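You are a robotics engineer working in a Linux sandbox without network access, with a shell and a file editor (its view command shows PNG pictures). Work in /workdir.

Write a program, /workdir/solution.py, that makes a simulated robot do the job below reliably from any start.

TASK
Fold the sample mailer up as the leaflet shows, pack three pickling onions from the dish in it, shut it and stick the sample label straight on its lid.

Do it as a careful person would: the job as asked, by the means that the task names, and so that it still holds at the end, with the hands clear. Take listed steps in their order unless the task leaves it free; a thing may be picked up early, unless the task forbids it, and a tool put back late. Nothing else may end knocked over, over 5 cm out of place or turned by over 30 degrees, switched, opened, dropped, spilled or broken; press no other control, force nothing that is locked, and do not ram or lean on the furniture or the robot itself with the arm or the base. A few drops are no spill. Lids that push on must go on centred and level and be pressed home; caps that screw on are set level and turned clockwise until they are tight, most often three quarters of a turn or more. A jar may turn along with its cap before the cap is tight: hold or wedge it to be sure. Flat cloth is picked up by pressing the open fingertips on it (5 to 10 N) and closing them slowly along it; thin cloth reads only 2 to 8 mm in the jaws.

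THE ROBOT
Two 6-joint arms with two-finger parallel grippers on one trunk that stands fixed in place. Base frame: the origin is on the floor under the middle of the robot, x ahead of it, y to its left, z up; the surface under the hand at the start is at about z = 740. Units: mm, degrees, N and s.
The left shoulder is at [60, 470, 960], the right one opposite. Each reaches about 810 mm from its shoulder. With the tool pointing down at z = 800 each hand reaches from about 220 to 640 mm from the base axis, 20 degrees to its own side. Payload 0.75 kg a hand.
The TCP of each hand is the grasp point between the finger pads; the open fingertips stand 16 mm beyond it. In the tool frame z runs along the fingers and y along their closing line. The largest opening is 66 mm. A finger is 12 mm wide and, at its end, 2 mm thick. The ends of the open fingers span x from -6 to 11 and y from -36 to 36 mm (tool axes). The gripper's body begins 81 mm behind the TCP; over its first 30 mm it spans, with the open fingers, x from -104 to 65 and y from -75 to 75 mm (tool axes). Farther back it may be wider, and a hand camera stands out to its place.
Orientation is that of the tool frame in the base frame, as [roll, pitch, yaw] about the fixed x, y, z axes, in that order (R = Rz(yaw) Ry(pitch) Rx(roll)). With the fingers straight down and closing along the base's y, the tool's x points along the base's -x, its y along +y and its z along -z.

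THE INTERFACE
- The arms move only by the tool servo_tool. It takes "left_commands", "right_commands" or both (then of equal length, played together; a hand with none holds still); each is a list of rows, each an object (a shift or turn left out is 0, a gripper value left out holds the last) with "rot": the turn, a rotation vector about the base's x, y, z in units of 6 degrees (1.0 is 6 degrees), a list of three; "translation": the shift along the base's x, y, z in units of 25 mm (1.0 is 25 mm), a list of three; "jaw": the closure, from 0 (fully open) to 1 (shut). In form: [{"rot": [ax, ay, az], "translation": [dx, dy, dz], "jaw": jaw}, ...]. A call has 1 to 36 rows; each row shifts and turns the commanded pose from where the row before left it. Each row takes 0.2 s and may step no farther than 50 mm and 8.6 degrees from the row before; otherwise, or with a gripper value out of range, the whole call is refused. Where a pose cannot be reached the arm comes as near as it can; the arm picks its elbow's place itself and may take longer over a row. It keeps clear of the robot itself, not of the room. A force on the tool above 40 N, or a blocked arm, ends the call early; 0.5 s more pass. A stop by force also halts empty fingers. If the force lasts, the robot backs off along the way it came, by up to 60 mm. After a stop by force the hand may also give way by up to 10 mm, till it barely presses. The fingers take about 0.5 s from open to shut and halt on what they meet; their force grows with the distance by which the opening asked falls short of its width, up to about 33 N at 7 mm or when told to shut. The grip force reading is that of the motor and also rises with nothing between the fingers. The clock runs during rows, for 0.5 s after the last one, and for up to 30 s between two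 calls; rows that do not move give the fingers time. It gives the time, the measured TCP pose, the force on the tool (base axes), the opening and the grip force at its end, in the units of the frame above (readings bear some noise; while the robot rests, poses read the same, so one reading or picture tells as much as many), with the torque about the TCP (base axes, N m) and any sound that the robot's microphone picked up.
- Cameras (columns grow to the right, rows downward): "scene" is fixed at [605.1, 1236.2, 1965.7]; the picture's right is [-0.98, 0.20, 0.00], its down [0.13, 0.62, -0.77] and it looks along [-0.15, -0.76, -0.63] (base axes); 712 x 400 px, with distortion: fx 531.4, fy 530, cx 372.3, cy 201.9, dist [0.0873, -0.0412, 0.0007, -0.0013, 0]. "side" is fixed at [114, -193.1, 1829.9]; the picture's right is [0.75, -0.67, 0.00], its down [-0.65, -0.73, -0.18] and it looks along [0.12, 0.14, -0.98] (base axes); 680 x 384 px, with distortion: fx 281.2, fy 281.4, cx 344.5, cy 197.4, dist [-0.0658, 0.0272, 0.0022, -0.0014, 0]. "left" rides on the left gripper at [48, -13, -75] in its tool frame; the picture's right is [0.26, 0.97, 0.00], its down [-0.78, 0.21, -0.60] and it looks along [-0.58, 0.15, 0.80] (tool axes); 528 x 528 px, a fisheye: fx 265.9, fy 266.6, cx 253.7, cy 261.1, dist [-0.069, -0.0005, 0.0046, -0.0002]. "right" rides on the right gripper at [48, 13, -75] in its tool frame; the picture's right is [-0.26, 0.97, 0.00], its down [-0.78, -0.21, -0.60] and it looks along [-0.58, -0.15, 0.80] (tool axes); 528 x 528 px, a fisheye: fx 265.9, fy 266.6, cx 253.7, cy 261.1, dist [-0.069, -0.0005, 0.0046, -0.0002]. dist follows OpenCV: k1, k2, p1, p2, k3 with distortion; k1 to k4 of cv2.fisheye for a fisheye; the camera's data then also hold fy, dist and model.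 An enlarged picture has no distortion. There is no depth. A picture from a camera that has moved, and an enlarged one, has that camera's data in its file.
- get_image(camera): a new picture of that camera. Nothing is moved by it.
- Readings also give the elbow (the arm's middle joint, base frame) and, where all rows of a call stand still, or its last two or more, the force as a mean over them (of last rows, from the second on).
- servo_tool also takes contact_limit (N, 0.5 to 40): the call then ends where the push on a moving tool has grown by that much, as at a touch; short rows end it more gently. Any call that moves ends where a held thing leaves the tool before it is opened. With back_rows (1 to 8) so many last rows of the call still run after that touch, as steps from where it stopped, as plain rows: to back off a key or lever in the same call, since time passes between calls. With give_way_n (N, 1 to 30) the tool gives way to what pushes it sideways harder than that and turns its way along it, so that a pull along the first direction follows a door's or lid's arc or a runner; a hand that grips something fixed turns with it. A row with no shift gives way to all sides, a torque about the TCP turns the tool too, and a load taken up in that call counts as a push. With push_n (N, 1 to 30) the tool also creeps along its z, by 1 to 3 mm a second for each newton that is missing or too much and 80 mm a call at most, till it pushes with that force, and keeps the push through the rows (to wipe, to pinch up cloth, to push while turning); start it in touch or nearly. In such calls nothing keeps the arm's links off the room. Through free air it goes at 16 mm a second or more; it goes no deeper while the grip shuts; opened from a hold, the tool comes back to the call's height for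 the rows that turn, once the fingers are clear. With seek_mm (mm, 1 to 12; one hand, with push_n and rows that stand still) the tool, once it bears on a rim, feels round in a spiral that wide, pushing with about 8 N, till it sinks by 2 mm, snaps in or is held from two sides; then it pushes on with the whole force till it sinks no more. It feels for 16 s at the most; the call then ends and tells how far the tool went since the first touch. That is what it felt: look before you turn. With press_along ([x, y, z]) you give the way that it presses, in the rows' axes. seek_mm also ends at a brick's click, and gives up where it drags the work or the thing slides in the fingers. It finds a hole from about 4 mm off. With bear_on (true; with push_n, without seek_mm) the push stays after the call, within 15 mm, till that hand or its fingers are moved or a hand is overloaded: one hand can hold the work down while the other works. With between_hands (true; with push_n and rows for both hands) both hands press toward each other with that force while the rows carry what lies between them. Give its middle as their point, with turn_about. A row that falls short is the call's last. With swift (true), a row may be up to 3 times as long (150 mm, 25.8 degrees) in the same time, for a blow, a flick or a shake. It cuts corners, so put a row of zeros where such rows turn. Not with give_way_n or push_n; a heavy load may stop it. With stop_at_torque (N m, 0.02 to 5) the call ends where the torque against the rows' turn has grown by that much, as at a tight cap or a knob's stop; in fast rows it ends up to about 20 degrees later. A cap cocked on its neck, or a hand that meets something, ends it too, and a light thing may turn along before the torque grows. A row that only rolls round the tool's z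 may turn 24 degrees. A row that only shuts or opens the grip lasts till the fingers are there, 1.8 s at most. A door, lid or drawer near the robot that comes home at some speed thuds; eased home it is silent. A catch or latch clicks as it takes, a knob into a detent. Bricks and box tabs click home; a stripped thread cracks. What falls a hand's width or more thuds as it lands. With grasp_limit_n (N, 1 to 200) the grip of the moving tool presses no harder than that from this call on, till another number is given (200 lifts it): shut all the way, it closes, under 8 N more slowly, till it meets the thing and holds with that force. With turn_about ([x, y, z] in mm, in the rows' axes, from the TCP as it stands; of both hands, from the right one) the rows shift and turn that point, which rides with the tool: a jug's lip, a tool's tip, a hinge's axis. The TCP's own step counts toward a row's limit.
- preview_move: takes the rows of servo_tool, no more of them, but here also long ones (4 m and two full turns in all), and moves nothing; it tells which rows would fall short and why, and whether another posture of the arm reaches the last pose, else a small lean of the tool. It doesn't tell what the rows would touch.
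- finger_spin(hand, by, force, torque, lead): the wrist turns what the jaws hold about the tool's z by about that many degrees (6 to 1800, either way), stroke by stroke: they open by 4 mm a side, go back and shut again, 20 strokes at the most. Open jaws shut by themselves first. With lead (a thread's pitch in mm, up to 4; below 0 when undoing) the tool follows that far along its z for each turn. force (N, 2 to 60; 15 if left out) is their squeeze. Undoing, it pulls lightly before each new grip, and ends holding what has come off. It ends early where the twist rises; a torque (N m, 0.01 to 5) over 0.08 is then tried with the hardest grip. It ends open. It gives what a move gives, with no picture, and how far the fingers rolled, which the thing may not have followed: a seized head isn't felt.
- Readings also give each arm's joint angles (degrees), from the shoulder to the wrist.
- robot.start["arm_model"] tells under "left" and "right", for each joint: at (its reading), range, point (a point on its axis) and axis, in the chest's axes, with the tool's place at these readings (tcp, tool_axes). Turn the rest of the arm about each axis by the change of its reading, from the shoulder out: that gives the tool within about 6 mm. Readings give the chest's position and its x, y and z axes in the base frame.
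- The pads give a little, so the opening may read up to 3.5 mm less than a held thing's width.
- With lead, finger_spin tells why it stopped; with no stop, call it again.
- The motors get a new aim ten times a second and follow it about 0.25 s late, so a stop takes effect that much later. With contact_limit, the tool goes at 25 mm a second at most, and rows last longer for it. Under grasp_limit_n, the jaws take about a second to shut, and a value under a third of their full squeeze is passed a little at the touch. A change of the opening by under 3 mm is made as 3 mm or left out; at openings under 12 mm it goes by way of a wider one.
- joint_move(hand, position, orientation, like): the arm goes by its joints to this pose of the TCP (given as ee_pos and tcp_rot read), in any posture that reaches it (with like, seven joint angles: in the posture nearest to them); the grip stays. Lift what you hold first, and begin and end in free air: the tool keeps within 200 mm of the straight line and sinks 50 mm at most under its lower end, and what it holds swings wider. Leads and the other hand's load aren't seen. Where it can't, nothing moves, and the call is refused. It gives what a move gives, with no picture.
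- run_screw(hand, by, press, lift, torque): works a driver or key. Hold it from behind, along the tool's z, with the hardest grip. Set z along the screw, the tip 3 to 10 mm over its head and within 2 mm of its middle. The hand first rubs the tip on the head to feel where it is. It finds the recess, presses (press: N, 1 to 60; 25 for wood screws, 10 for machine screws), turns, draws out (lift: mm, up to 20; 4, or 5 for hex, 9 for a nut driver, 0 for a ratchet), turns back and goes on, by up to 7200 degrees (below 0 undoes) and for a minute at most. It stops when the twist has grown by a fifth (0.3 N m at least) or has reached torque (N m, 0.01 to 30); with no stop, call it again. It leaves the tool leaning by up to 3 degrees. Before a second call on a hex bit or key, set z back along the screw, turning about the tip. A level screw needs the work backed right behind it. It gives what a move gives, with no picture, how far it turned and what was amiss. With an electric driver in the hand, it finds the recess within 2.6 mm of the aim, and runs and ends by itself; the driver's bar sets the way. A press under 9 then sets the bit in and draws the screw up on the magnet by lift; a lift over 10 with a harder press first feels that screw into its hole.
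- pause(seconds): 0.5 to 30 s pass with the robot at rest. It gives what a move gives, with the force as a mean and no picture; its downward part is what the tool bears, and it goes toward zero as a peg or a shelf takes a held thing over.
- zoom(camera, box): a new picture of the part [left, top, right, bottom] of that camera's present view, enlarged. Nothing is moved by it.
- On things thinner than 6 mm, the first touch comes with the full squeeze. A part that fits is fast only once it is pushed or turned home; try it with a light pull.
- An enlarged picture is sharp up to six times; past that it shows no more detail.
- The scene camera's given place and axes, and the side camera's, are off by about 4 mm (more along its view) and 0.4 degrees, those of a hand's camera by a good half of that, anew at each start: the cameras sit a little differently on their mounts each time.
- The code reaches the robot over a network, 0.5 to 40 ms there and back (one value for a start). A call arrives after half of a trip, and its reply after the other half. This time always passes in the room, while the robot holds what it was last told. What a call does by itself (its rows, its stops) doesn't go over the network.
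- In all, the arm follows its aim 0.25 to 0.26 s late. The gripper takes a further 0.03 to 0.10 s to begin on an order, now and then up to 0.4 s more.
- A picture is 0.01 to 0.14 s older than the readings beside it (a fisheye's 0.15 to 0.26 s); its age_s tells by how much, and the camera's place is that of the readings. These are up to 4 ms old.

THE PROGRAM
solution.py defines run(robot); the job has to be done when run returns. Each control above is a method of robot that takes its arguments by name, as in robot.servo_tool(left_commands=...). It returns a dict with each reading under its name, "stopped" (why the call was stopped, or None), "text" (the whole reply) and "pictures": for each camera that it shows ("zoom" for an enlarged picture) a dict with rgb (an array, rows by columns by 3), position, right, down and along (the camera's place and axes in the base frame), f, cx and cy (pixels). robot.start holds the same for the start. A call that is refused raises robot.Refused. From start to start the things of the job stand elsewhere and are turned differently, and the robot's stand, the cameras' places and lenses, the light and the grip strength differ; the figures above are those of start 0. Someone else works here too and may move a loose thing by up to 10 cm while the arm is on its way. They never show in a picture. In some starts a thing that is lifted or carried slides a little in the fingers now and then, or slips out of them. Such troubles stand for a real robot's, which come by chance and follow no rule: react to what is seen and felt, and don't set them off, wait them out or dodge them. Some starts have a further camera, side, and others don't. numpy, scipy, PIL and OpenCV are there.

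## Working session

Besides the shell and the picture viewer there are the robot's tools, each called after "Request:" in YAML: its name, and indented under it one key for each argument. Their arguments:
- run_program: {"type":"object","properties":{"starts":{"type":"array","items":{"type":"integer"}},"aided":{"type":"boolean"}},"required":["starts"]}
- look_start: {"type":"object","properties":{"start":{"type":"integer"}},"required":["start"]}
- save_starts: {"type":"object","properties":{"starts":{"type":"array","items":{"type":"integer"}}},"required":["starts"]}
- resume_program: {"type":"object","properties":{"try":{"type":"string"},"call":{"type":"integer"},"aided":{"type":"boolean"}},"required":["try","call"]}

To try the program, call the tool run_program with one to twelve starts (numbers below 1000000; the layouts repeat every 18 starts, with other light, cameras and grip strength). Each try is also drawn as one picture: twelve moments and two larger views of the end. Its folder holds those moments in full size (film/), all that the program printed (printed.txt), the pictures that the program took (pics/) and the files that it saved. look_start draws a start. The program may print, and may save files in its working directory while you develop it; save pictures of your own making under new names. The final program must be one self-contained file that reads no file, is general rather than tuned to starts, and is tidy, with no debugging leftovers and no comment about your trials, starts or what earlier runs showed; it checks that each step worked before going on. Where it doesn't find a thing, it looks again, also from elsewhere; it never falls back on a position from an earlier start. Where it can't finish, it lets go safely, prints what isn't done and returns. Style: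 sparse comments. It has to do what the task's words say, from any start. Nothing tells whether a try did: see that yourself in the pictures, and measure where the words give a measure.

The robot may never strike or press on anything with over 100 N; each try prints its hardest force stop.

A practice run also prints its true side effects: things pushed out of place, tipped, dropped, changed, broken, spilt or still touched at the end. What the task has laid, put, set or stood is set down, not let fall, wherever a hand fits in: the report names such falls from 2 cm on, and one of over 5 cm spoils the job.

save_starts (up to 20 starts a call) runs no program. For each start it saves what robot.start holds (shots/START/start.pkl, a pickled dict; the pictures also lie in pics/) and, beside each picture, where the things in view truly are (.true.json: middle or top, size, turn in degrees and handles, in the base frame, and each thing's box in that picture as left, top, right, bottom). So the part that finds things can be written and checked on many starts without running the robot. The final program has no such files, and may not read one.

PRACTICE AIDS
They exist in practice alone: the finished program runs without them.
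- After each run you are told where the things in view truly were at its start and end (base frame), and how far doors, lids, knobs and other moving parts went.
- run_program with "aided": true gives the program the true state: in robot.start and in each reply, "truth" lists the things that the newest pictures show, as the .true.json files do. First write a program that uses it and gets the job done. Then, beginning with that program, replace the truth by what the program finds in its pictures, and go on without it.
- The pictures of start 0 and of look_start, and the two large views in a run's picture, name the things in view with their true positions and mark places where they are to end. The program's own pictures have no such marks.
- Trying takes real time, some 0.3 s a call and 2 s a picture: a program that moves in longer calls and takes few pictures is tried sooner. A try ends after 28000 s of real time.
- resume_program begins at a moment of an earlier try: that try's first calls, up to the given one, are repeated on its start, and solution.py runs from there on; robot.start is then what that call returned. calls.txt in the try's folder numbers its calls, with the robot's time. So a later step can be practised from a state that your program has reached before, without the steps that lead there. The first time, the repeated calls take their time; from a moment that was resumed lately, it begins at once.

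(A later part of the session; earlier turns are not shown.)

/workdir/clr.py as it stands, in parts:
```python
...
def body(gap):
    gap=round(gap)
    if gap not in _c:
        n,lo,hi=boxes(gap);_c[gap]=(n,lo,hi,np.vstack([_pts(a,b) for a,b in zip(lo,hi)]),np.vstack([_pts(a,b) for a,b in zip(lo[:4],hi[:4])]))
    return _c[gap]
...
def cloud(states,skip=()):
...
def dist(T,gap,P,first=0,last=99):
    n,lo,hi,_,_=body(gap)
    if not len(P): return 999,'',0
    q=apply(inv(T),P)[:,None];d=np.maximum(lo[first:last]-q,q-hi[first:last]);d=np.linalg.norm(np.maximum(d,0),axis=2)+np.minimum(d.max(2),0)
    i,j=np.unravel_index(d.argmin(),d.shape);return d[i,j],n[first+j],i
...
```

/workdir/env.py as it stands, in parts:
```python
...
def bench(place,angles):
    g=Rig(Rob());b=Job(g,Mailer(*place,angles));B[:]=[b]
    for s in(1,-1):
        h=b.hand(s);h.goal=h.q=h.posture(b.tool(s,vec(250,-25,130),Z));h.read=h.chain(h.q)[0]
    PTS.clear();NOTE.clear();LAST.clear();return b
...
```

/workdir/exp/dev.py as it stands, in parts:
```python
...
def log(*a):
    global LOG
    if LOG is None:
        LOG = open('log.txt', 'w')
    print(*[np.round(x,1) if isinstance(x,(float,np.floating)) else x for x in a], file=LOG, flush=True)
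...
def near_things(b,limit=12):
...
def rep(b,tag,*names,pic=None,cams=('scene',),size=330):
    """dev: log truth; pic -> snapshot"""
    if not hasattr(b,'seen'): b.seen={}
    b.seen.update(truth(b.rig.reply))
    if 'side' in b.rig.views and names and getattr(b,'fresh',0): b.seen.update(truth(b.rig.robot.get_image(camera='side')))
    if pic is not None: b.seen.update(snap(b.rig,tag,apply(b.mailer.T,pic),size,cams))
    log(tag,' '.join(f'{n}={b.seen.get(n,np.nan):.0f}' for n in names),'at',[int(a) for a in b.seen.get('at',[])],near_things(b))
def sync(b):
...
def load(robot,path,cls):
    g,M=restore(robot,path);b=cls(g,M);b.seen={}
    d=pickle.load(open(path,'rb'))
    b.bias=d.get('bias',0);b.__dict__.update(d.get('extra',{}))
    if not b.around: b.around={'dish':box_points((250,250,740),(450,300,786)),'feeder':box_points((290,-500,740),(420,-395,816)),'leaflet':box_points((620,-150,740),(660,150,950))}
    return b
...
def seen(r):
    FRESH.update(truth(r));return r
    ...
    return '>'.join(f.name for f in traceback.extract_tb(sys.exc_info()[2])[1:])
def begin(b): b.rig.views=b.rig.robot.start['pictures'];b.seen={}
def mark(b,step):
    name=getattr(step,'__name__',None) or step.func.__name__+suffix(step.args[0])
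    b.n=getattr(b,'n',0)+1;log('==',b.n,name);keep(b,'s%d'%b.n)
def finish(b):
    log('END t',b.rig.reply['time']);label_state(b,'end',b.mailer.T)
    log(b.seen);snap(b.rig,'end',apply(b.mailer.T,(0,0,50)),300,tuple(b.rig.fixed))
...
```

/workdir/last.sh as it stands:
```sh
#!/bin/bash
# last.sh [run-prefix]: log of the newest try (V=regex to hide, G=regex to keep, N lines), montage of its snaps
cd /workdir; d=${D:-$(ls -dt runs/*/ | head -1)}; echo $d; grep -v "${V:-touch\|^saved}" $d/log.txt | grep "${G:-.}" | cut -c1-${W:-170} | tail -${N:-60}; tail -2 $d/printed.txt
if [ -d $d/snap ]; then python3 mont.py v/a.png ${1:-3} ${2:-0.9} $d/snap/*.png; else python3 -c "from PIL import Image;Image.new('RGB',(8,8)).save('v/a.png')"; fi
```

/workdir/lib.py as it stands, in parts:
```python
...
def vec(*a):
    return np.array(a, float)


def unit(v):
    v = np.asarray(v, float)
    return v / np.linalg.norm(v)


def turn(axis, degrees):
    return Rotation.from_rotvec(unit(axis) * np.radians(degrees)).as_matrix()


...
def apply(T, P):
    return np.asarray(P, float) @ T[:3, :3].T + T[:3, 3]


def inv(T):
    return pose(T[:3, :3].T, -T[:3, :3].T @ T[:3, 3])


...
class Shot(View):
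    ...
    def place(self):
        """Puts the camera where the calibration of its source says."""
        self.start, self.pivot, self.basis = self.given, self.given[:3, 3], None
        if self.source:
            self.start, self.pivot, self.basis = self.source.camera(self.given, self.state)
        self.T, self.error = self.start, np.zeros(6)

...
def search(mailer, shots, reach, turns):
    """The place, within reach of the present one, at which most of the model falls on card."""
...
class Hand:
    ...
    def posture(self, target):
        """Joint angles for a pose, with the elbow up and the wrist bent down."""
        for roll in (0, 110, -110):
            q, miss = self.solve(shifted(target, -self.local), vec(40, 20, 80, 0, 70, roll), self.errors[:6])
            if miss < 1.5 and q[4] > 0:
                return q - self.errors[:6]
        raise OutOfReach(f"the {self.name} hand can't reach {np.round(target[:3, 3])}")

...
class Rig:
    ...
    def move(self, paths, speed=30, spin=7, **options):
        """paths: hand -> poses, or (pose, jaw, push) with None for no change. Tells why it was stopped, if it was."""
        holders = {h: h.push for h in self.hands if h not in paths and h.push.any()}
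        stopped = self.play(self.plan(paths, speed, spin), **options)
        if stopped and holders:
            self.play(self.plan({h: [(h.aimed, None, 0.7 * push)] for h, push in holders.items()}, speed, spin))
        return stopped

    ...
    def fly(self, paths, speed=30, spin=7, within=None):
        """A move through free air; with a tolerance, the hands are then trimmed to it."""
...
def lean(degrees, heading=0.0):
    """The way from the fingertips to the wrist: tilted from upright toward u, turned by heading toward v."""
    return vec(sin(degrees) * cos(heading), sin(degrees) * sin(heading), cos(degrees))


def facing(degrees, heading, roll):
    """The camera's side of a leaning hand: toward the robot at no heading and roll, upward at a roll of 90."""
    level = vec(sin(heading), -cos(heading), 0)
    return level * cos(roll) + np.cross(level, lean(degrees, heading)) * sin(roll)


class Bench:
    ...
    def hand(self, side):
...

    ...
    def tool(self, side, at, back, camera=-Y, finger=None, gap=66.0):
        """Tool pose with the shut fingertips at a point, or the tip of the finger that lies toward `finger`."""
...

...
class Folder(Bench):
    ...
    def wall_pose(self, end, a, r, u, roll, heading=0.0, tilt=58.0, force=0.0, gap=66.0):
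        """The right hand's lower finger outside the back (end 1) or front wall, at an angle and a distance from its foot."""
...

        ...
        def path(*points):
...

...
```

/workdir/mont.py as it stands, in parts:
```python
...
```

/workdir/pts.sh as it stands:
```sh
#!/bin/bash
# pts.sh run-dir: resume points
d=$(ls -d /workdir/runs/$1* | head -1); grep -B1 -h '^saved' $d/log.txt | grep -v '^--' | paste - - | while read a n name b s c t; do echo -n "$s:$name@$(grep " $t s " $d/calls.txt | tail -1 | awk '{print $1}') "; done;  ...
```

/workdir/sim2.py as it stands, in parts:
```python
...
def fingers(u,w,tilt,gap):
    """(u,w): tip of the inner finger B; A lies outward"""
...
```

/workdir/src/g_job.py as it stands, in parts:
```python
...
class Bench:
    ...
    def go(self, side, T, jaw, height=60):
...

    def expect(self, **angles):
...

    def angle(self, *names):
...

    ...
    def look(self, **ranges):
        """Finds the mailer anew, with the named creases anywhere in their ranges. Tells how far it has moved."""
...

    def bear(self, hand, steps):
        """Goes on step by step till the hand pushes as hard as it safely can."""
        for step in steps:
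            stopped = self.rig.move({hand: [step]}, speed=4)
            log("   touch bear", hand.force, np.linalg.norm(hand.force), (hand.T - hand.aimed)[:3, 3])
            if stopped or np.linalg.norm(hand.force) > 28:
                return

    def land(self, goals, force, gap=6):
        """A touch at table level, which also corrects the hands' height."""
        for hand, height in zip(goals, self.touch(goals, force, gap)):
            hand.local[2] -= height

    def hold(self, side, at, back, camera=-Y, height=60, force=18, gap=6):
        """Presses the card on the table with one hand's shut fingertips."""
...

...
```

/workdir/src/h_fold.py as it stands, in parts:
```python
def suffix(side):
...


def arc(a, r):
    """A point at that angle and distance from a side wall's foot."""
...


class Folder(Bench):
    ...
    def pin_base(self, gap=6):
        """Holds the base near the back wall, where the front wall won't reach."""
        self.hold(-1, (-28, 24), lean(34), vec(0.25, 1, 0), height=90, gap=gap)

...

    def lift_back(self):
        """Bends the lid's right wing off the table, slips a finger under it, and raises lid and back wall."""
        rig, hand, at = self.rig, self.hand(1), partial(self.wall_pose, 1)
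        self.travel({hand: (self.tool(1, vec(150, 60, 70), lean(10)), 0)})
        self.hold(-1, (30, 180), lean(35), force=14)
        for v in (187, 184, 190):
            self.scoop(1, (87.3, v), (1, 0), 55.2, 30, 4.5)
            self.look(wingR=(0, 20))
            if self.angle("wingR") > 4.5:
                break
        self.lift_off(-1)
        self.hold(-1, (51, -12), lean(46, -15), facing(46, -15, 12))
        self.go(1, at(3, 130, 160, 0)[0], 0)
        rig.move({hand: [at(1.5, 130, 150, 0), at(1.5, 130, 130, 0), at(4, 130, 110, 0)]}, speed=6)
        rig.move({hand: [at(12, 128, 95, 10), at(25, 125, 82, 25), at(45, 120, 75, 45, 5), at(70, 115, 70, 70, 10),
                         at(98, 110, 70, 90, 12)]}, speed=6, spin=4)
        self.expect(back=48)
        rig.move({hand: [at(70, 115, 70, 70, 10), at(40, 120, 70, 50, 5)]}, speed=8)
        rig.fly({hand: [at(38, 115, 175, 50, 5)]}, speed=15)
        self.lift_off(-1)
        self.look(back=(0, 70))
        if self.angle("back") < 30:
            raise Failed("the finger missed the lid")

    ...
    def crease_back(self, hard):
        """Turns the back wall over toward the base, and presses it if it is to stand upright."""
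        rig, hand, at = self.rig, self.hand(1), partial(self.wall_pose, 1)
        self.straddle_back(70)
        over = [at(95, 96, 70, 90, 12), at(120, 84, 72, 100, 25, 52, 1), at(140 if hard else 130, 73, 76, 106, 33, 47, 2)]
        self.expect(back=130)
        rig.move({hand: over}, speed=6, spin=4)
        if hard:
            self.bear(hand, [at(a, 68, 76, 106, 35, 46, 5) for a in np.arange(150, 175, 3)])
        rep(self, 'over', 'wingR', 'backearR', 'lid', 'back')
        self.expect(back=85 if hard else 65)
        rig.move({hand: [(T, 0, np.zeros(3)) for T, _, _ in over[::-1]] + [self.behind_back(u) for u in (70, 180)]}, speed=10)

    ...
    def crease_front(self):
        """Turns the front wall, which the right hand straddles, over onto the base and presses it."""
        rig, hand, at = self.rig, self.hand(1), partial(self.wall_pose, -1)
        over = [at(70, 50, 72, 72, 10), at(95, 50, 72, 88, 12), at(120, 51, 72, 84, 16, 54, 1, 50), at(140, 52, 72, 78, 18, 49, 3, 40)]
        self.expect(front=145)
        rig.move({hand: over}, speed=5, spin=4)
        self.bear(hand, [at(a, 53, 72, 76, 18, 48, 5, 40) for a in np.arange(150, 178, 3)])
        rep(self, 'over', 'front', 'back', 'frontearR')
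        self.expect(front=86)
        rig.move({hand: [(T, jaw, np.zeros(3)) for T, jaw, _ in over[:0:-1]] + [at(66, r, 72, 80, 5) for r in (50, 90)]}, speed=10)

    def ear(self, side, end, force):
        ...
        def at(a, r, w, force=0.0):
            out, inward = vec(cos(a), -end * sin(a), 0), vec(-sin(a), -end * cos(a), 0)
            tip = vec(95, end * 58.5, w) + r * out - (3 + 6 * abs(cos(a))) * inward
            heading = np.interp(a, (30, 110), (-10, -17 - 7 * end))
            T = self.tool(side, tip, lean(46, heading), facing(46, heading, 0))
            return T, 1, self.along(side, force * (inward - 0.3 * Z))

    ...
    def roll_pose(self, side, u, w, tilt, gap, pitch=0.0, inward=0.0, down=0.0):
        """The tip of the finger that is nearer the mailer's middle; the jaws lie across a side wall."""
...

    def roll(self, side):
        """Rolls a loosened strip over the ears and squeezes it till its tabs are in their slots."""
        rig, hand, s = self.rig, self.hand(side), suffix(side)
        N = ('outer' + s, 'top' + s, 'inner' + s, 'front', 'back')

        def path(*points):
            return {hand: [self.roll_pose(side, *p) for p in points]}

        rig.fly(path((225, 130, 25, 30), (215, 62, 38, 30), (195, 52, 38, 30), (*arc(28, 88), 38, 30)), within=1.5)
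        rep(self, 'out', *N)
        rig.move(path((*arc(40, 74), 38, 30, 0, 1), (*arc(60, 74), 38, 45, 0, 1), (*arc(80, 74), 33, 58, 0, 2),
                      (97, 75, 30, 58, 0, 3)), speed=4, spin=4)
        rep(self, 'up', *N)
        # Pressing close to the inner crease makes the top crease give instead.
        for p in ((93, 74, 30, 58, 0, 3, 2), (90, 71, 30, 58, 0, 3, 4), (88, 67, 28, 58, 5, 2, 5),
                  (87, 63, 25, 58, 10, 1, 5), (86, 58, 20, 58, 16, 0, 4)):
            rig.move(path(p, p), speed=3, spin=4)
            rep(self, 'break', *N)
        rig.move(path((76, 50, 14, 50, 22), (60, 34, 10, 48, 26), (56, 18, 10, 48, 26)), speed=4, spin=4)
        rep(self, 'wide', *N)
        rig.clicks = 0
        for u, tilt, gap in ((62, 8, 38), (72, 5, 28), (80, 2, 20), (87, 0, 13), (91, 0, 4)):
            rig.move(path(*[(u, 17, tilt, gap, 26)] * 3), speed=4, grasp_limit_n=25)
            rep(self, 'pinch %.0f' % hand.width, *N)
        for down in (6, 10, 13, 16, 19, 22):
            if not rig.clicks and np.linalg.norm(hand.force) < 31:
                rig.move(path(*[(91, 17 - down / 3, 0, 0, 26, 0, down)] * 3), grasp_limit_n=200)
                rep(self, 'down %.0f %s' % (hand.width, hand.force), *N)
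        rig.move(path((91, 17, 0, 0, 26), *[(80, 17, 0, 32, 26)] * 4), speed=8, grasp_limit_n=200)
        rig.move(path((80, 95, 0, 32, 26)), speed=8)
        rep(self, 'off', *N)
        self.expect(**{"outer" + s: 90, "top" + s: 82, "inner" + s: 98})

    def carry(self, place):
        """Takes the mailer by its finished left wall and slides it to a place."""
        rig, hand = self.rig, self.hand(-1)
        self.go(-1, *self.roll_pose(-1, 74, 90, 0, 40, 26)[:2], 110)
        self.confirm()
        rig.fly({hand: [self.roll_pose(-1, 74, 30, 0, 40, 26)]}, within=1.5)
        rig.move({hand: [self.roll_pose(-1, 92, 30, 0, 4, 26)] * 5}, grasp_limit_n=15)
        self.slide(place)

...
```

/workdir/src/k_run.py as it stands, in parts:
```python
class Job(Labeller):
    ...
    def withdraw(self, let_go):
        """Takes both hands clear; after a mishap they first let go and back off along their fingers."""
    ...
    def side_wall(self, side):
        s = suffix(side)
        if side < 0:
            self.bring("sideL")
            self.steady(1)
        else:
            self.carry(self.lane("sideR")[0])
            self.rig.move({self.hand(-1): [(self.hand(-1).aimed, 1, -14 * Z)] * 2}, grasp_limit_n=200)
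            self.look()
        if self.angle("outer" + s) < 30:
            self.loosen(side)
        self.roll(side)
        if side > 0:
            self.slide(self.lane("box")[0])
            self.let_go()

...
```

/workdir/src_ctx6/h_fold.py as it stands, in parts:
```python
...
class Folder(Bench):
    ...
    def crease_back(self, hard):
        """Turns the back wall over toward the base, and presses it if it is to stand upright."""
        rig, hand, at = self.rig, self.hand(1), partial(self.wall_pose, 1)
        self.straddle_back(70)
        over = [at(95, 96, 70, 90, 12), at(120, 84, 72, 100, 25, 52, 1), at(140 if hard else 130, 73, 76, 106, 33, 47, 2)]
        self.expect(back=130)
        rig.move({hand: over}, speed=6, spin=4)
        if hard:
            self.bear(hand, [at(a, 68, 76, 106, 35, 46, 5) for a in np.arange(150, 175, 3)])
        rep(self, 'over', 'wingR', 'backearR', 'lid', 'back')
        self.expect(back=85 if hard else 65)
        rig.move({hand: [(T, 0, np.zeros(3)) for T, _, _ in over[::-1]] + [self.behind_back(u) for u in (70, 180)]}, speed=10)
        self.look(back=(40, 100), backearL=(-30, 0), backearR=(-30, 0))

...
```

```bash
cd /workdir
for s in 7 0 14; do grep -A0 'touch bear\|^over\|attempt\|^==' runs/112_start$s/log.txt | awk '/square_back/{p=1} /earsL/{p=0} p' | sed -E 's/touch bear \[[^]]*\]//; s/ at \[.*//; s/attempt.*sup [0-9]*//' | tr '\n' ' ' | tr -s ' '; echo; done; grep -h -B9 '^over front' runs/102_start7/log.txt | cut -c1-120; grep -h 'look.*front' runs/102_start7/log.txt | head -3
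cat > /tmp/t.py <<'E'
import sys;sys.path.insert(0,'/workdir')
from env import *
b=bench((380,0,-90),dict(back=62))
C=clr.cloud([dict(back=62,front=a,frontear=e) for a,e in((100,0),(125,0),(140,-5),(155,-25))])
for at,tilt,hd,c in [((-28,24),34,0,0),((-28,24),34,0,.25),((-28,24),34,8,0),((-28,27),34,8,.1),((-28,27),28,8,.1),((-28,27),28,8,0.2),((-28,27),24,5,0.2),((-28,30),28,0,0.1),((-28,30),28,12,0.2)]:
    out=[]
    for y in(-70,0,55):
        b.mailer.place[1]=y;T=b.tool(-1,vec(*at,4),lean(tilt,hd),vec(c,1,0))
        try: out.append('%.0f'%b.hand(-1).posture(T)[5])
        except Failed: out.append('X')
    Tm=inv(b.mailer.T)@T;R=[inv(b.mailer.T)@b.wall_pose(-1,*p)[0] for p in((95,50,72,88,12),(120,51,72,84,16,54,1,50),(140,52,72,78,18,49,3,40),(160,53,72,76,18,48,5,40))]
    hands=min(clr.dist(Tm,0,apply(r,clr.body(g)[3]))[0] for r,g in zip(R,(66,50,40,40)))
    o={}
    for n in set(C[1]):
        d,p,i=clr.dist(Tm,0,C[0][np.array(C[1])==n]);o[p+'-'+n]=round(d-1.5)
    print(at,tilt,hd,c,out,'hands %.0f'%hands,{k:v for k,v in o.items() if v<14})
E
python3 /tmp/t.py
```

```text
== 6 square_back -- 23.3 [3.5 1.2 9. ] 21.2 [ 4. 1.2 10. ] 22.5 [ 4.6 1.1 11.2] 24.9 [ 4.7 1.2 13. ] 28.9 [ 5.4 1.4 14.5] over wingR=3 backearR=-29 lid=-1 back=51 look27 back=82/nan~0 backearR=-11/nan~2 backearL=-13/nan~2 == 7 square_back -- 19.1 [1.3 1.6 6.3] 18.2 [2.3 2.1 7.2] 18.7 [2.9 2.1 9.1] 21.5 [ 4. 2.2 11. ] 22.9 [ 4.6 2.8 12.9] 26.7 [ 4.8 3.3 14.1] 27.5 [ 4.7 3.6 15. ] 26.8 [ 3.9 4.3 14.5] 28.5 [ 4.8 6. 17.1] over wingR=-10 backearR=-68 lid=-1 back=51 look29 back=92/nan~0 backearR=-32/nan~2 wingR=10/-2 backearL=-35/nan~2 
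== 6 square_back -- 19.1 [4.7 2.7 9.1] 19.3 [5. 2.6 9.7] 21.6 [ 5.5 3. 11.3] 22.0 [ 5.8 3.1 12.8] 24.6 [ 6.4 3.4 14.6] 26.6 [ 6.8 4.1 16.6] 27.7 [ 7.3 4.8 18.2] 31.6 [ 7.1 5. 19.4] over wingR=-6 backearR=-45 lid=-0 back=51 look25 back=86/nan~0 backearR=-20/nan~2 wingR=5/-0 backearL=-23/nan~1 
== 5 square_back -- 19.9 [ 4.6 2.4 11.1] 18.0 [ 6. 2.7 10.6] 19.7 [ 6.3 3. 12.5] 21.8 [ 7.2 3.3 13.9] 23.5 [ 7.7 3.6 15.5] 24.5 [ 8. 3.7 17.8] 25.6 [ 8.7 4.3 19.5] 29.4 [ 8.3 4.9 21.2] over wingR=-4 backearR=-42 lid=-1 back=49 look25 back=86/nan~0 backearR=-21/nan~2 backearL=-21/nan~2 
   touch press 14 [(array([-0.9, -1.4, 18.3]), np.float64(1.0))]
   touch press 18 [(array([ 6. , -7.2, 21.6]), np.float64(1.1))]
pressed front=9 back=51 frontearR=18 at [387, -24, 746, -89, 4] l:cam-lid 12 r:table 11
look2 lift_front [391 -26 -90] err [ 3.6 -2.3 -0.6] sup 391 front=14/9~2 back=46/51~0 frontearR=21/18~7
   touch bear [-14.7  -8.1  15.4] 22.8 [-10.7   4.6   1.2]
   touch bear [-13.3  -7.8  15.4] 21.8 [-10.6   5.1   1.7]
   touch bear [-14.3  -8.2  18.3] 24.6 [-11.1   5.2   2.9]
   touch bear [-14.7  -7.5  20.3] 26.2 [-10.9   7.8   5.3]
   touch bear [-17.5  -9.   24.9] 31.7 [-11.3   8.9   7.4]
over front=150 back=51 frontearR=-35 at [389, -20, 741, -90, 0] l:rail-front 5
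--
   touch bear [-10.   -4.   14.1] 17.7 [-5.   4.3  1.2]
   touch bear [-9.3 -3.3 14.5] 17.5 [-5.9  5.8  2.5]
   touch bear [-10.9  -3.3  16. ] 19.6 [-7.   8.5  4.2]
   touch bear [-10.5  -2.7  17.8] 20.8 [-8.9 10.9  5.7]
   touch bear [-11.9  -3.3  20. ] 23.5 [-10.8  13.3   6.9]
   touch bear [-12.3  -2.6  20.8] 24.3 [-12.2  15.3   8.9]
   touch bear [-12.6  -3.2  23.4] 26.8 [-13.4  18.3  10.9]
   touch bear [-11.9  -2.8  24. ] 26.9 [-13.6  19.7  13. ]
   touch bear [-12.9  -1.9  24.9] 28.1 [-15.4  22.2  15. ]
over front=153 back=51 frontearR=-46 at [389, -20, 741, -90, 0] l:rail-front 9
look2 lift_front [391 -26 -90] err [ 3.6 -2.3 -0.6] sup 391 front=14/9~2 back=46/51~0 frontearR=21/18~7
look3 crease_front [392 -23 -91] err [ 3.1 -2.5 -0.5] sup 460 front=82/84~1 frontearR=-16/-15~2 frontearL=-19/nan~2
look4 crease_front [392 -22 -90] err [ 3.2 -2.4 -0.4] sup 488 front=88/90~1 frontearR=-20/-22~5 frontearL=-23/nan~2
(-28, 24) 34 0 0 ['-147', '-164', 'X'] hands 51 {'cam-lid': 4, 'rail-frontearL': 7, 'f3--front': 0, 'cam-back': 6}
(-28, 24) 34 0 0.25 ['-135', '-152', '-166'] hands 50 {'cam-lid': 5, 'rail-frontearL': 6, 'rail-front': 1, 'cam-back': 5}
(-28, 24) 34 8 0 ['-148', '-164', 'X'] hands 52 {'cam-lid': -1, 'f3--front': 4, 'cam-back': 3}
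(-28, 27) 34 8 0.1 ['-143', '-159', '-171'] hands 52 {'cam-lid': -3, 'rail-frontearL': 13, 'f3--front': 5, 'cam-back': 1}
(-28, 27) 28 8 0.1 ['X', '-147', '-158'] hands 45 {'cam-lid': -1, 'f3--front': 7, 'cam-back': 7}
(-28, 27) 28 8 0.2 ['X', '-142', '-153'] hands 45 {'cam-lid': -1, 'f3--front': 8, 'cam-back': 6}
(-28, 27) 24 5 0.2 ['X', '-135', '-144'] hands 37 {'cam-lid': 4, 'f4--front': 8, 'cam-back': 11}
(-28, 30) 28 0 0.1 ['-132', '-146', '-157'] hands 45 {'cam-lid': 3, 'f3--front': 7, 'cam-back': 11}
(-28, 30) 28 12 0.2 ['X', '-142', '-152'] hands 47 {'cam-lid': -5, 'f3--front': 11, 'cam-back': 5}
```

```bash
cd /workdir; cat > /tmp/t.py <<'E'
import sys;sys.path.insert(0,'/workdir')
from env import *
b=bench((380,0,-90),dict(back=62))
base=dict(front=84,frontear=88,backear=88,outer=90,top=75,inner=105)
C=clr.cloud([dict(base,back=a) for a in(84,92)],skip=('topL','innerL','outerL','frontearL','backearL'))
Ti=inv(b.mailer.T)
def ev(x,show=False):
    v,tilt,hd,roll,pv,pitch=x
    b.mailer.place[:]=(380,0,-90)
    L=Ti@b.tool(-1,vec(87,pv,17),turn(X,pitch)@lean(0),-Y,-X,9)
    R=Ti@b.tool(1,vec(-99,v,69),lean(tilt,hd),facing(tilt,hd,roll))
    h=min(clr.dist(L,9,apply(R,clr.body(0)[3]))[0],clr.dist(R,0,apply(L,clr.body(9)[3]))[0])
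    d,p,i=clr.dist(R,0,C[0]);d2,p2,i2=clr.dist(L,9,C[0]);q=[]
    for side,ys in((1,(-70,35)),(-1,(0,90))):
        for y in ys:
            b.mailer.place[1]=y
            try: j=b.hand(side).posture(b.tool(side,vec(-99,v,69),lean(tilt,hd),facing(tilt,hd,roll)));q.append(min(j[4],165-abs(j[5])))
            except Failed: q.append(-20)
    if show: print(np.round(x),'hands %.0f'%h,p,C[1][i],round(d),p2,C[1][i2],round(d2),np.round(q))
    return min(h,d,d2+4,min(q)-2)
for roll in(0,90,-90,180):
  x,_=clr.search(ev,(32,55,-10,roll,0,26),(15,35,-40,roll-45,-15,20),(42,66,15,roll+45,6,34),n=150);ev(x,True)
E
time python3 /tmp/t.py
```

```text
[ 21.  66. -18.  43.   1.  28.] hands -9 lump lid -10 f6- front 6 [36. 22. 27. 38.]
[ 39.  66. -29.  46.  -9.  34.] hands -6 rail lid -6 f5- front -5 [32. 17. 22. 34.]
[  40.   63.  -16. -105.    3.   34.] hands -12 rail lid -12 f6- front -1 [ 5. 19. 15.  3.]
[ 15.  66. -16. 172. -13.  34.] hands 0 cam lid 0 f5- front -4 [37. 23. 28. 39.]
real	0m15.425s
user	0m15.130s
sys	0m0.174s
```

```bash
cd /workdir; grep -h '^break\|^wide\|^pinch\|^down\|^seat\|HEARD' runs/104_start7/log.txt | cut -c1-90; python3 - <<'E'
def sub(path,a,b):
    s=open(path).read();assert a in s,(path,a);open(path,'w').write(s.replace(a,b))
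H='src/h_fold.py'
sub(H,"self.hold(-1, (-28, 24), lean(34), vec(0.25, 1, 0), height=90, gap=gap)","self.hold(-1, (-28, 30), lean(28), vec(0.1, 1, 0), height=90, gap=gap)")
sub(H,"            self.bear(hand, [at(a, 68, 76, 106, 35, 46, 5) for a in np.arange(150, 175, 3)])","            self.bear(lambda a: at(a, 68, 76, 106, 35, 46, 5), 68, 153)")
sub(H,"        self.bear(hand, [at(a, 53, 72, 76, 18, 48, 5, 40) for a in np.arange(150, 178, 3)])","        self.bear(lambda a: at(a, 53, 72, 76, 18, 48, 5, 40), 53, 150)")
sub(H,'''    def lift_back(self):''','''    def bear(self, at, radius, angle):
        """Presses a wall down till the finger has truly come to an angle, or pushes as hard as it safely can."""
        hand = self.hand(1)
        for a in range(150, 180, 3):
            stopped = self.rig.move({hand: [at(a)]}, speed=4)
            reached = a + np.degrees((hand.T - hand.aimed)[:3, 3] @ unit(at(a)[2]) / radius)
            log("   touch bear", a, reached, np.linalg.norm(hand.force))
            if stopped or reached > angle or np.linalg.norm(hand.force) > 30:
                break
        log("bear", a, reached, np.linalg.norm(hand.force))

    def lift_back(self):''')
G='src/g_job.py';s=open(G).read();a=s.index("    def bear(");b=s.index("    def land(");open(G,'w').write(s[:a]+s[b:])
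sub(H,'''            heading = np.interp(a, (30, 110), (-10, -17 - 7 * end))
            T = self.tool(side, tip, lean(46, heading), facing(46, heading, 0))''','''            tilt, heading = np.interp(a, (-55, -20), (53, 46)), np.interp(a, (30, 110), (-10, -17 - 7 * end))
            T = self.tool(side, tip, lean(tilt, heading), facing(tilt, heading, 0))''')
s=open(H).read();a=s.index("    def roll(self");b=s.index("    def carry(")
s=s[:a]+'''    def roll(self, side):
        """Rolls a loosened strip over the ears, till its inner wall hangs between the fingers."""
        rig, hand, s = self.rig, self.hand(side), suffix(side)
        N = ('outer' + s, 'top' + s, 'inner' + s, 'front', 'back')

        def path(*points):
            return {hand: [self.roll_pose(side, *p) for p in points]}

        if self.angle("outer" + s) < 44:
            rig.fly(path((225, 130, 25, 30), (215, 62, 38, 30), (195, 52, 38, 30), (*arc(28, 88), 38, 30)), within=1.5)
            rep(self, 'out', *N)
            rig.move(path((*arc(40, 74), 38, 30, 0, 1), (*arc(60, 74), 38, 45, 0, 1), (*arc(80, 74), 33, 58, 0, 2),
                          (97, 75, 30, 58, 0, 3)), speed=4, spin=4)
            # Pressing close to the inner crease makes the top crease give instead.
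            for p in ((93, 74, 30, 58, 0, 3, 2), (90, 71, 30, 58, 0, 3, 4), (88, 67, 28, 58, 5, 2, 5),
                      (87, 63, 25, 58, 10, 1, 5), (86, 58, 20, 58, 16, 0, 4)):
                rig.move(path(p, p), speed=3, spin=4)
        else:
            self.go(side, *self.roll_pose(side, 110, 135, 38, 66)[:2], 110)
            rig.fly(path((100, 92, 38, 66)), within=1.5)
            rep(self, 'again', *N)
            rig.move(path((78, 90, 38, 66, 0, 1), (60, 86, 36, 66, 0, 2), (47, 80, 33, 66, 5, 2)), speed=4, spin=4)
            rep(self, 'again', *N)
            rig.move(path((50, 58, 20, 56, 18, 1)), speed=4, spin=4)
        rep(self, 'break', *N)
        rig.move(path(*[(76, 50, 14, 50, 22)][:self.angle("outer" + s) < 44], (60, 34, 10, 48, 26), (56, 18, 10, 48, 26)), speed=4, spin=4)
        rep(self, 'wide', *N)
        rig.clicks = 0
        for u, tilt, gap in ((62, 8, 38), (72, 6, 28), (80, 5, 20), (87, 4, 13), (91, 4, 4)):
            rig.move(path(*[(u, 17, tilt, gap, 26)] * 3), speed=4, grasp_limit_n=12)
        rep(self, 'pinch %.0f' % hand.width, *N)

    def click(self, side):
        """Rocks the closed fingers so that the inner one drags the inner wall down, till its tabs click home."""
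        rig, hand, s = self.rig, self.hand(side), suffix(side)
        N = ('outer' + s, 'top' + s, 'inner' + s, 'front', 'back')

        def path(*points):
            return {hand: [self.roll_pose(side, *p) for p in points]}

        for down in (8, 11, 14, 14):
            if rig.clicks:
                break
            rig.move(path(*[(91, 17, 4, 0, 26, 0, 3)] * 3), grasp_limit_n=200)
            rep(self, 'hard %.0f %s' % (hand.width, hand.force), *N)
            for tilt in (0, -4, -8, -12):
                rig.move(path(*[(91, 15, tilt, 0, 26, 0, down)] * 2), spin=2)
                rep(self, 'rock %.0f %s' % (hand.width, hand.force), *N)
                if rig.clicks:
                    break
            rig.move(path(*[(86, 17, -3, 16, 26)] * 3, *[(86, 17, 4, 16, 26)] * 2))
            rep(self, 'eased %.0f' % hand.width, *N)
        rig.move(path(*[(80, 17, 0, 32, 26)] * 4, (80, 95, 0, 32, 26)), speed=8, grasp_limit_n=200)
        rep(self, 'off', *N)
        self.expect(**{"outer" + s: 90, "top" + s: 82, "inner" + s: 98})

'''+s[b:]
open(H,'w').write(s)
sub('src/k_run.py',"        self.roll(side)\n","        self.roll(side)\n        mark(self, self.click)\n        self.click(side)\n")
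sub('src/k_run.py',"back=(40, 100), backearL=(-30, 0), backearR=(-30, 0))","back=(40, 100), backearL=(-35, 0), backearR=(-35, 0), wingR=(-5, 10))")
sub('exp/dev.py',"at',[int(a) for a in b.seen.get('at',[])],near_things(b))","at',[int(a) for a in b.seen.get('at',[])[:4] if not 700<a<800],near_things(b))")
sub('exp/dev.py',"    log(tag,' '.join(f'{n}={b.seen.get(n,np.nan):.0f}' for n in names)","    log(tag,' '.join(f'{n[:1] if len(n)<7 else n}{b.seen.get(n,np.nan):.0f}' for n in names)")
sub('exp/dev.py',"def begin(b): b.rig.views=b.rig.robot.start['pictures'];b.seen={}","""TIMES={}
class Timed:
    def __init__(s,r): s.r=r;s.start=r.start;s.Refused=r.Refused
    def __getattr__(s,n):
        import time
        def f(**k):
            t=time.time();out=getattr(s.r,n)(**k);e=TIMES.setdefault(n,[0,0]);e[0]+=1;e[1]+=time.time()-t;return out
        return f
def begin(b):
    import time
    b.rig.views=getattr(b.rig,'views',None) or b.rig.robot.start['pictures'];b.seen={};b.rig.robot=Timed(b.rig.robot);begin.t=time.time()
def times():
    import time
    log('TIMES %.0f cpu %.0f'%(time.time()-begin.t,time.process_time()),{k:(n,round(t)) for k,(n,t) in TIMES.items()})""")
sub('exp/dev.py',"    log('END t',b.rig.reply['time']);","    times();log('END t',b.rig.reply['time']);")
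sub('exp/dev.py',"    if not b.around: b.around","    begin(b)\n    if not b.around: b.around")
E
cat > exp/e35.py <<'E'

def run(robot):
    b=load(robot,'/workdir/runs/112_start0/s11.pkl',Job)
    b.side_wall(-1);b.withdraw(False);b.look(outerL=(0,95));times()
E
./mk.sh exp/dev.py exp/e35.py
```

```text
HEARD click, click
break outerR=90 topR=16 innerR=20 front=90 back=88 at [402, 58, 741, -89, 0] 
break outerR=90 topR=19 innerR=20 front=90 back=88 at [402, 58, 741, -89, 0] 
break outerR=90 topR=21 innerR=20 front=90 back=88 at [402, 58, 741, -89, 0] 
break outerR=90 topR=26 innerR=20 front=90 back=88 at [403, 59, 741, -89, 0] 
break outerR=90 topR=31 innerR=20 front=90 back=88 at [403, 59, 741, -88, 0] 
wide outerR=89 topR=98 innerR=48 front=90 back=88 at [403, 59, 741, -88, 0] hands 36
pinch 38 outerR=89 topR=98 innerR=53 front=90 back=88 at [403, 59, 741, -88, 0] hands 34
pinch 28 outerR=89 topR=98 innerR=63 front=90 back=88 at [404, 60, 741, -88, 0] hands 34
pinch 23 outerR=89 topR=88 innerR=77 front=90 back=88 at [403, 59, 742, -88, 1] hands 31
pinch 16 outerR=89 topR=74 innerR=98 front=90 back=88 at [403, 59, 741, -88, 0] hands 32
pinch 8 outerR=90 topR=72 innerR=108 front=90 back=88 at [404, 60, 741, -88, 0] hands 33
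down 8 [-10.2 -15.2  19.8] outerR=90 topR=72 innerR=108 front=90 back=88 at [404, 60, 741,
down 8 [-3.5 -3.7 26.1] outerR=90 topR=78 innerR=103 front=90 back=88 at [404, 60, 741, -8
HEARD click, click
down 8 [ -6.7 -11.4  35. ] outerR=90 topR=81 innerR=100 front=90 back=88 at [404, 60, 741,
```

Request:
resume_program:
  try: "112_start0"
  call: 529
  aided: true

```text
start 0: the program crashed; ended at 752 s after 47 calls; force stops 1, the hardest at 40 N; side effects: ship box is still touched; ship box left inner is still touched; picture: runs/113_start0/film.png
truly, at the start (base frame, mm): sample mailer middle [288.0, 25.0, 741.0], turned -59.0 degrees; pickling onion middle [442.0, 295.0, 763.0], turned -97.0 degrees; sample mailer inside top [292.0, 27.0, 743.0], turned -59.0 degrees; pickling onion middle [291.0, 313.0, 764.0], turned -97.0 degrees; pickling onion middle [366.0, 299.0, 765.0], turned -97.0 degrees; sample label middle [315.0, -438.0, 815.0], turned -63.0 degrees; sample mailer right outer wall middle [356.0, -88.0, 741.0], turned to -0.0 degrees (shut 90.0, open 0.0); sample mailer right wall top middle [374.0, -118.0, 741.0], turned to 0.0 degrees (shut 90.0, open 0.0); sample mailer right front ear middle [275.0, -124.0, 741.0], turned to -0.0 degrees (shut 90.0, open 0.0); sample mailer right inner wall middle [392.0, -149.0, 741.0], turned to 0.0 degrees (shut 90.0, open 0.0); sample mailer right back ear middle [425.0, -33.0, 741.0], turned to 0.0 degrees (shut 90.0, open 0.0); dish middle [366.0, 304.0, 749.0], turned -97.0 degrees; sample mailer front wall middle [212.0, -21.0, 741.0], turned to 0.0 degrees (shut 90.0, open 0.0); sample mailer back wall middle [365.0, 71.0, 741.0], turned to -0.0 degrees (shut 90.0,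 open 0.0); sample mailer right lid wing middle [497.0, 20.0, 741.0], turned to 0.0 degrees (shut 90.0, open 0.0); sample mailer left lid wing middle [382.0, 211.0, 741.0], turned to 0.0 degrees (shut 90.0, open 0.0)
truly, at the end (base frame, mm): sample mailer middle [385.0, -24.0, 741.0], turned -90.0 degrees; pickling onion middle [442.0, 295.0, 763.0], turned -97.0 degrees; sample mailer inside top [389.0, -24.0, 743.0], turned -90.0 degrees; pickling onion middle [291.0, 313.0, 764.0], turned -97.0 degrees; pickling onion middle [366.0, 299.0, 765.0], turned -97.0 degrees; sample label middle [315.0, -438.0, 815.0], turned -63.0 degrees; sample mailer left wall top middle [386.0, 74.0, 808.0], turned to 69.5 degrees (shut 90.0, open 0.0); sample mailer left outer wall middle [386.0, 76.0, 774.0], turned to 87.1 degrees (shut 90.0, open 0.0); sample mailer left front ear middle [349.0, 72.0, 776.0], turned to 88.8 degrees (shut 90.0, open 0.0); sample mailer left inner wall middle [386.0, 45.0, 790.0], turned to 59.0 degrees (shut 90.0, open 0.0); sample mailer left back ear middle [421.0, 71.0, 776.0], turned to 89.0 degrees (shut 90.0, open 0.0); sample mailer right front ear middle [348.0, -118.0, 776.0], turned to 91.5 degrees (shut 90.0, open 0.0); sample mailer front wall middle [323.0, -23.0, 773.0], turned to 80.2 degrees (shut 90.0, open 0.0); sample mailer right back ear middle [421.0, -123.0, 775.0], turned to 79.8 degrees (shut 90.0, open 0.0); sample mailer back wall middle [446.0, -24.0, 774.0], turned to 82.9 degrees (shut 90.0, open 0.0); sample mailer right outer wall middle [385.0, -155.0, 742.0], turned to 0.0 degrees (shut 90.0, open 0.0)
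truly, parts that move: sample mailer right outer wall turns from 90 (shut) to 0 (open) degrees: -0 at the start, -0.1 to 1 on the way, 0 at the end; sample mailer right wall top turns from 90 (shut) to 0 (open) degrees: 0 at the start, 0 to 1.2 on the way, 0.4 at the end; sample mailer right front ear turns from 90 (shut) to 0 (open) degrees: -0 at the start, -9.9 to 168.1 on the way, 91.5 at the end; sample mailer right inner wall turns from 90 (shut) to 0 (open) degrees: 0 at the start, -0.2 to 0 on the way, -0.2 at the end; sample mailer right back ear turns from 90 (shut) to 0 (open) degrees: 0 at the start, -45.1 to 148 on the way, 79.8 at the end; sample mailer front wall turns from 90 (shut) to 0 (open) degrees: 0 at the start, 0 to 140.1 on the way, 80.2 at the end; sample mailer back wall turns from 90 (shut) to 0 (open) degrees: -0 at the start, -0 to 92.5 on the way, 82.9 at the end; sample mailer right lid wing turns from 90 (shut) to 0 (open) degrees: 0 at the start, -5.6 to 27.6 on the way, -0.5 at the end
Traceback (most recent call last):
  File "solution.py", line 2080, in run
    b.side_wall(-1);b.withdraw(False);b.look(outerL=(0,95));times()
    ~~~~~~~~~~~^^^^
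  File "solution.py", line 1834, in side_wall
    self.roll(side)
    ~~~~~~~~~^^^^^^
  File "solution.py", line 1442, in roll
    rig.move(path(*[(76, 50, 14, 50, 22)][:self.angle("outer" + s) < 44], (60, 34, 10, 48, 26), (56, 18, 10, 48, 26)), speed=4, spin=4)
                   ~~~~~~~~~~~~~~~~~~~~~~^^^^^^^^^^^^^^^^^^^^^^^^^^^^^^^
TypeError: slice indices must be integers or None or have an __index__ method
```

```bash
cd /workdir; V='touch\|^saved\|^    ' ./last.sh; ./pts.sh 113
```

```text
runs/113_start0/
bring sideL [380.  -42.5 -90. ] [ 8.  27.5  4. ]
look1 confirm [378 -26 -90] err [-6.2 -0.7 -0.1] sup 365
look2 loosen [379 -23 -90] err [-5.5  0.5 -0.4] sup 330 topL=1/3~5 innerL=33/32~6
swept o0 t12 i59 at [385, -24, -90] 
look3 loosen [379 -24 -90] err [-5.5 -0.  -0.4] sup 317 outerL=26/nan~1 innerL=36/33~3
out o28 t4 i33 f80 b85 at [385, -24, -90] 
break o87 t70 i59 f80 b83 at [385, -24, -90] 
                   ~~~~~~~~~~~~~~~~~~~~~~^^^^^^^^^^^^^^^^^^^^^^^^^^^^^^^
TypeError: slice indices must be integers or None or have an __index__ method
```

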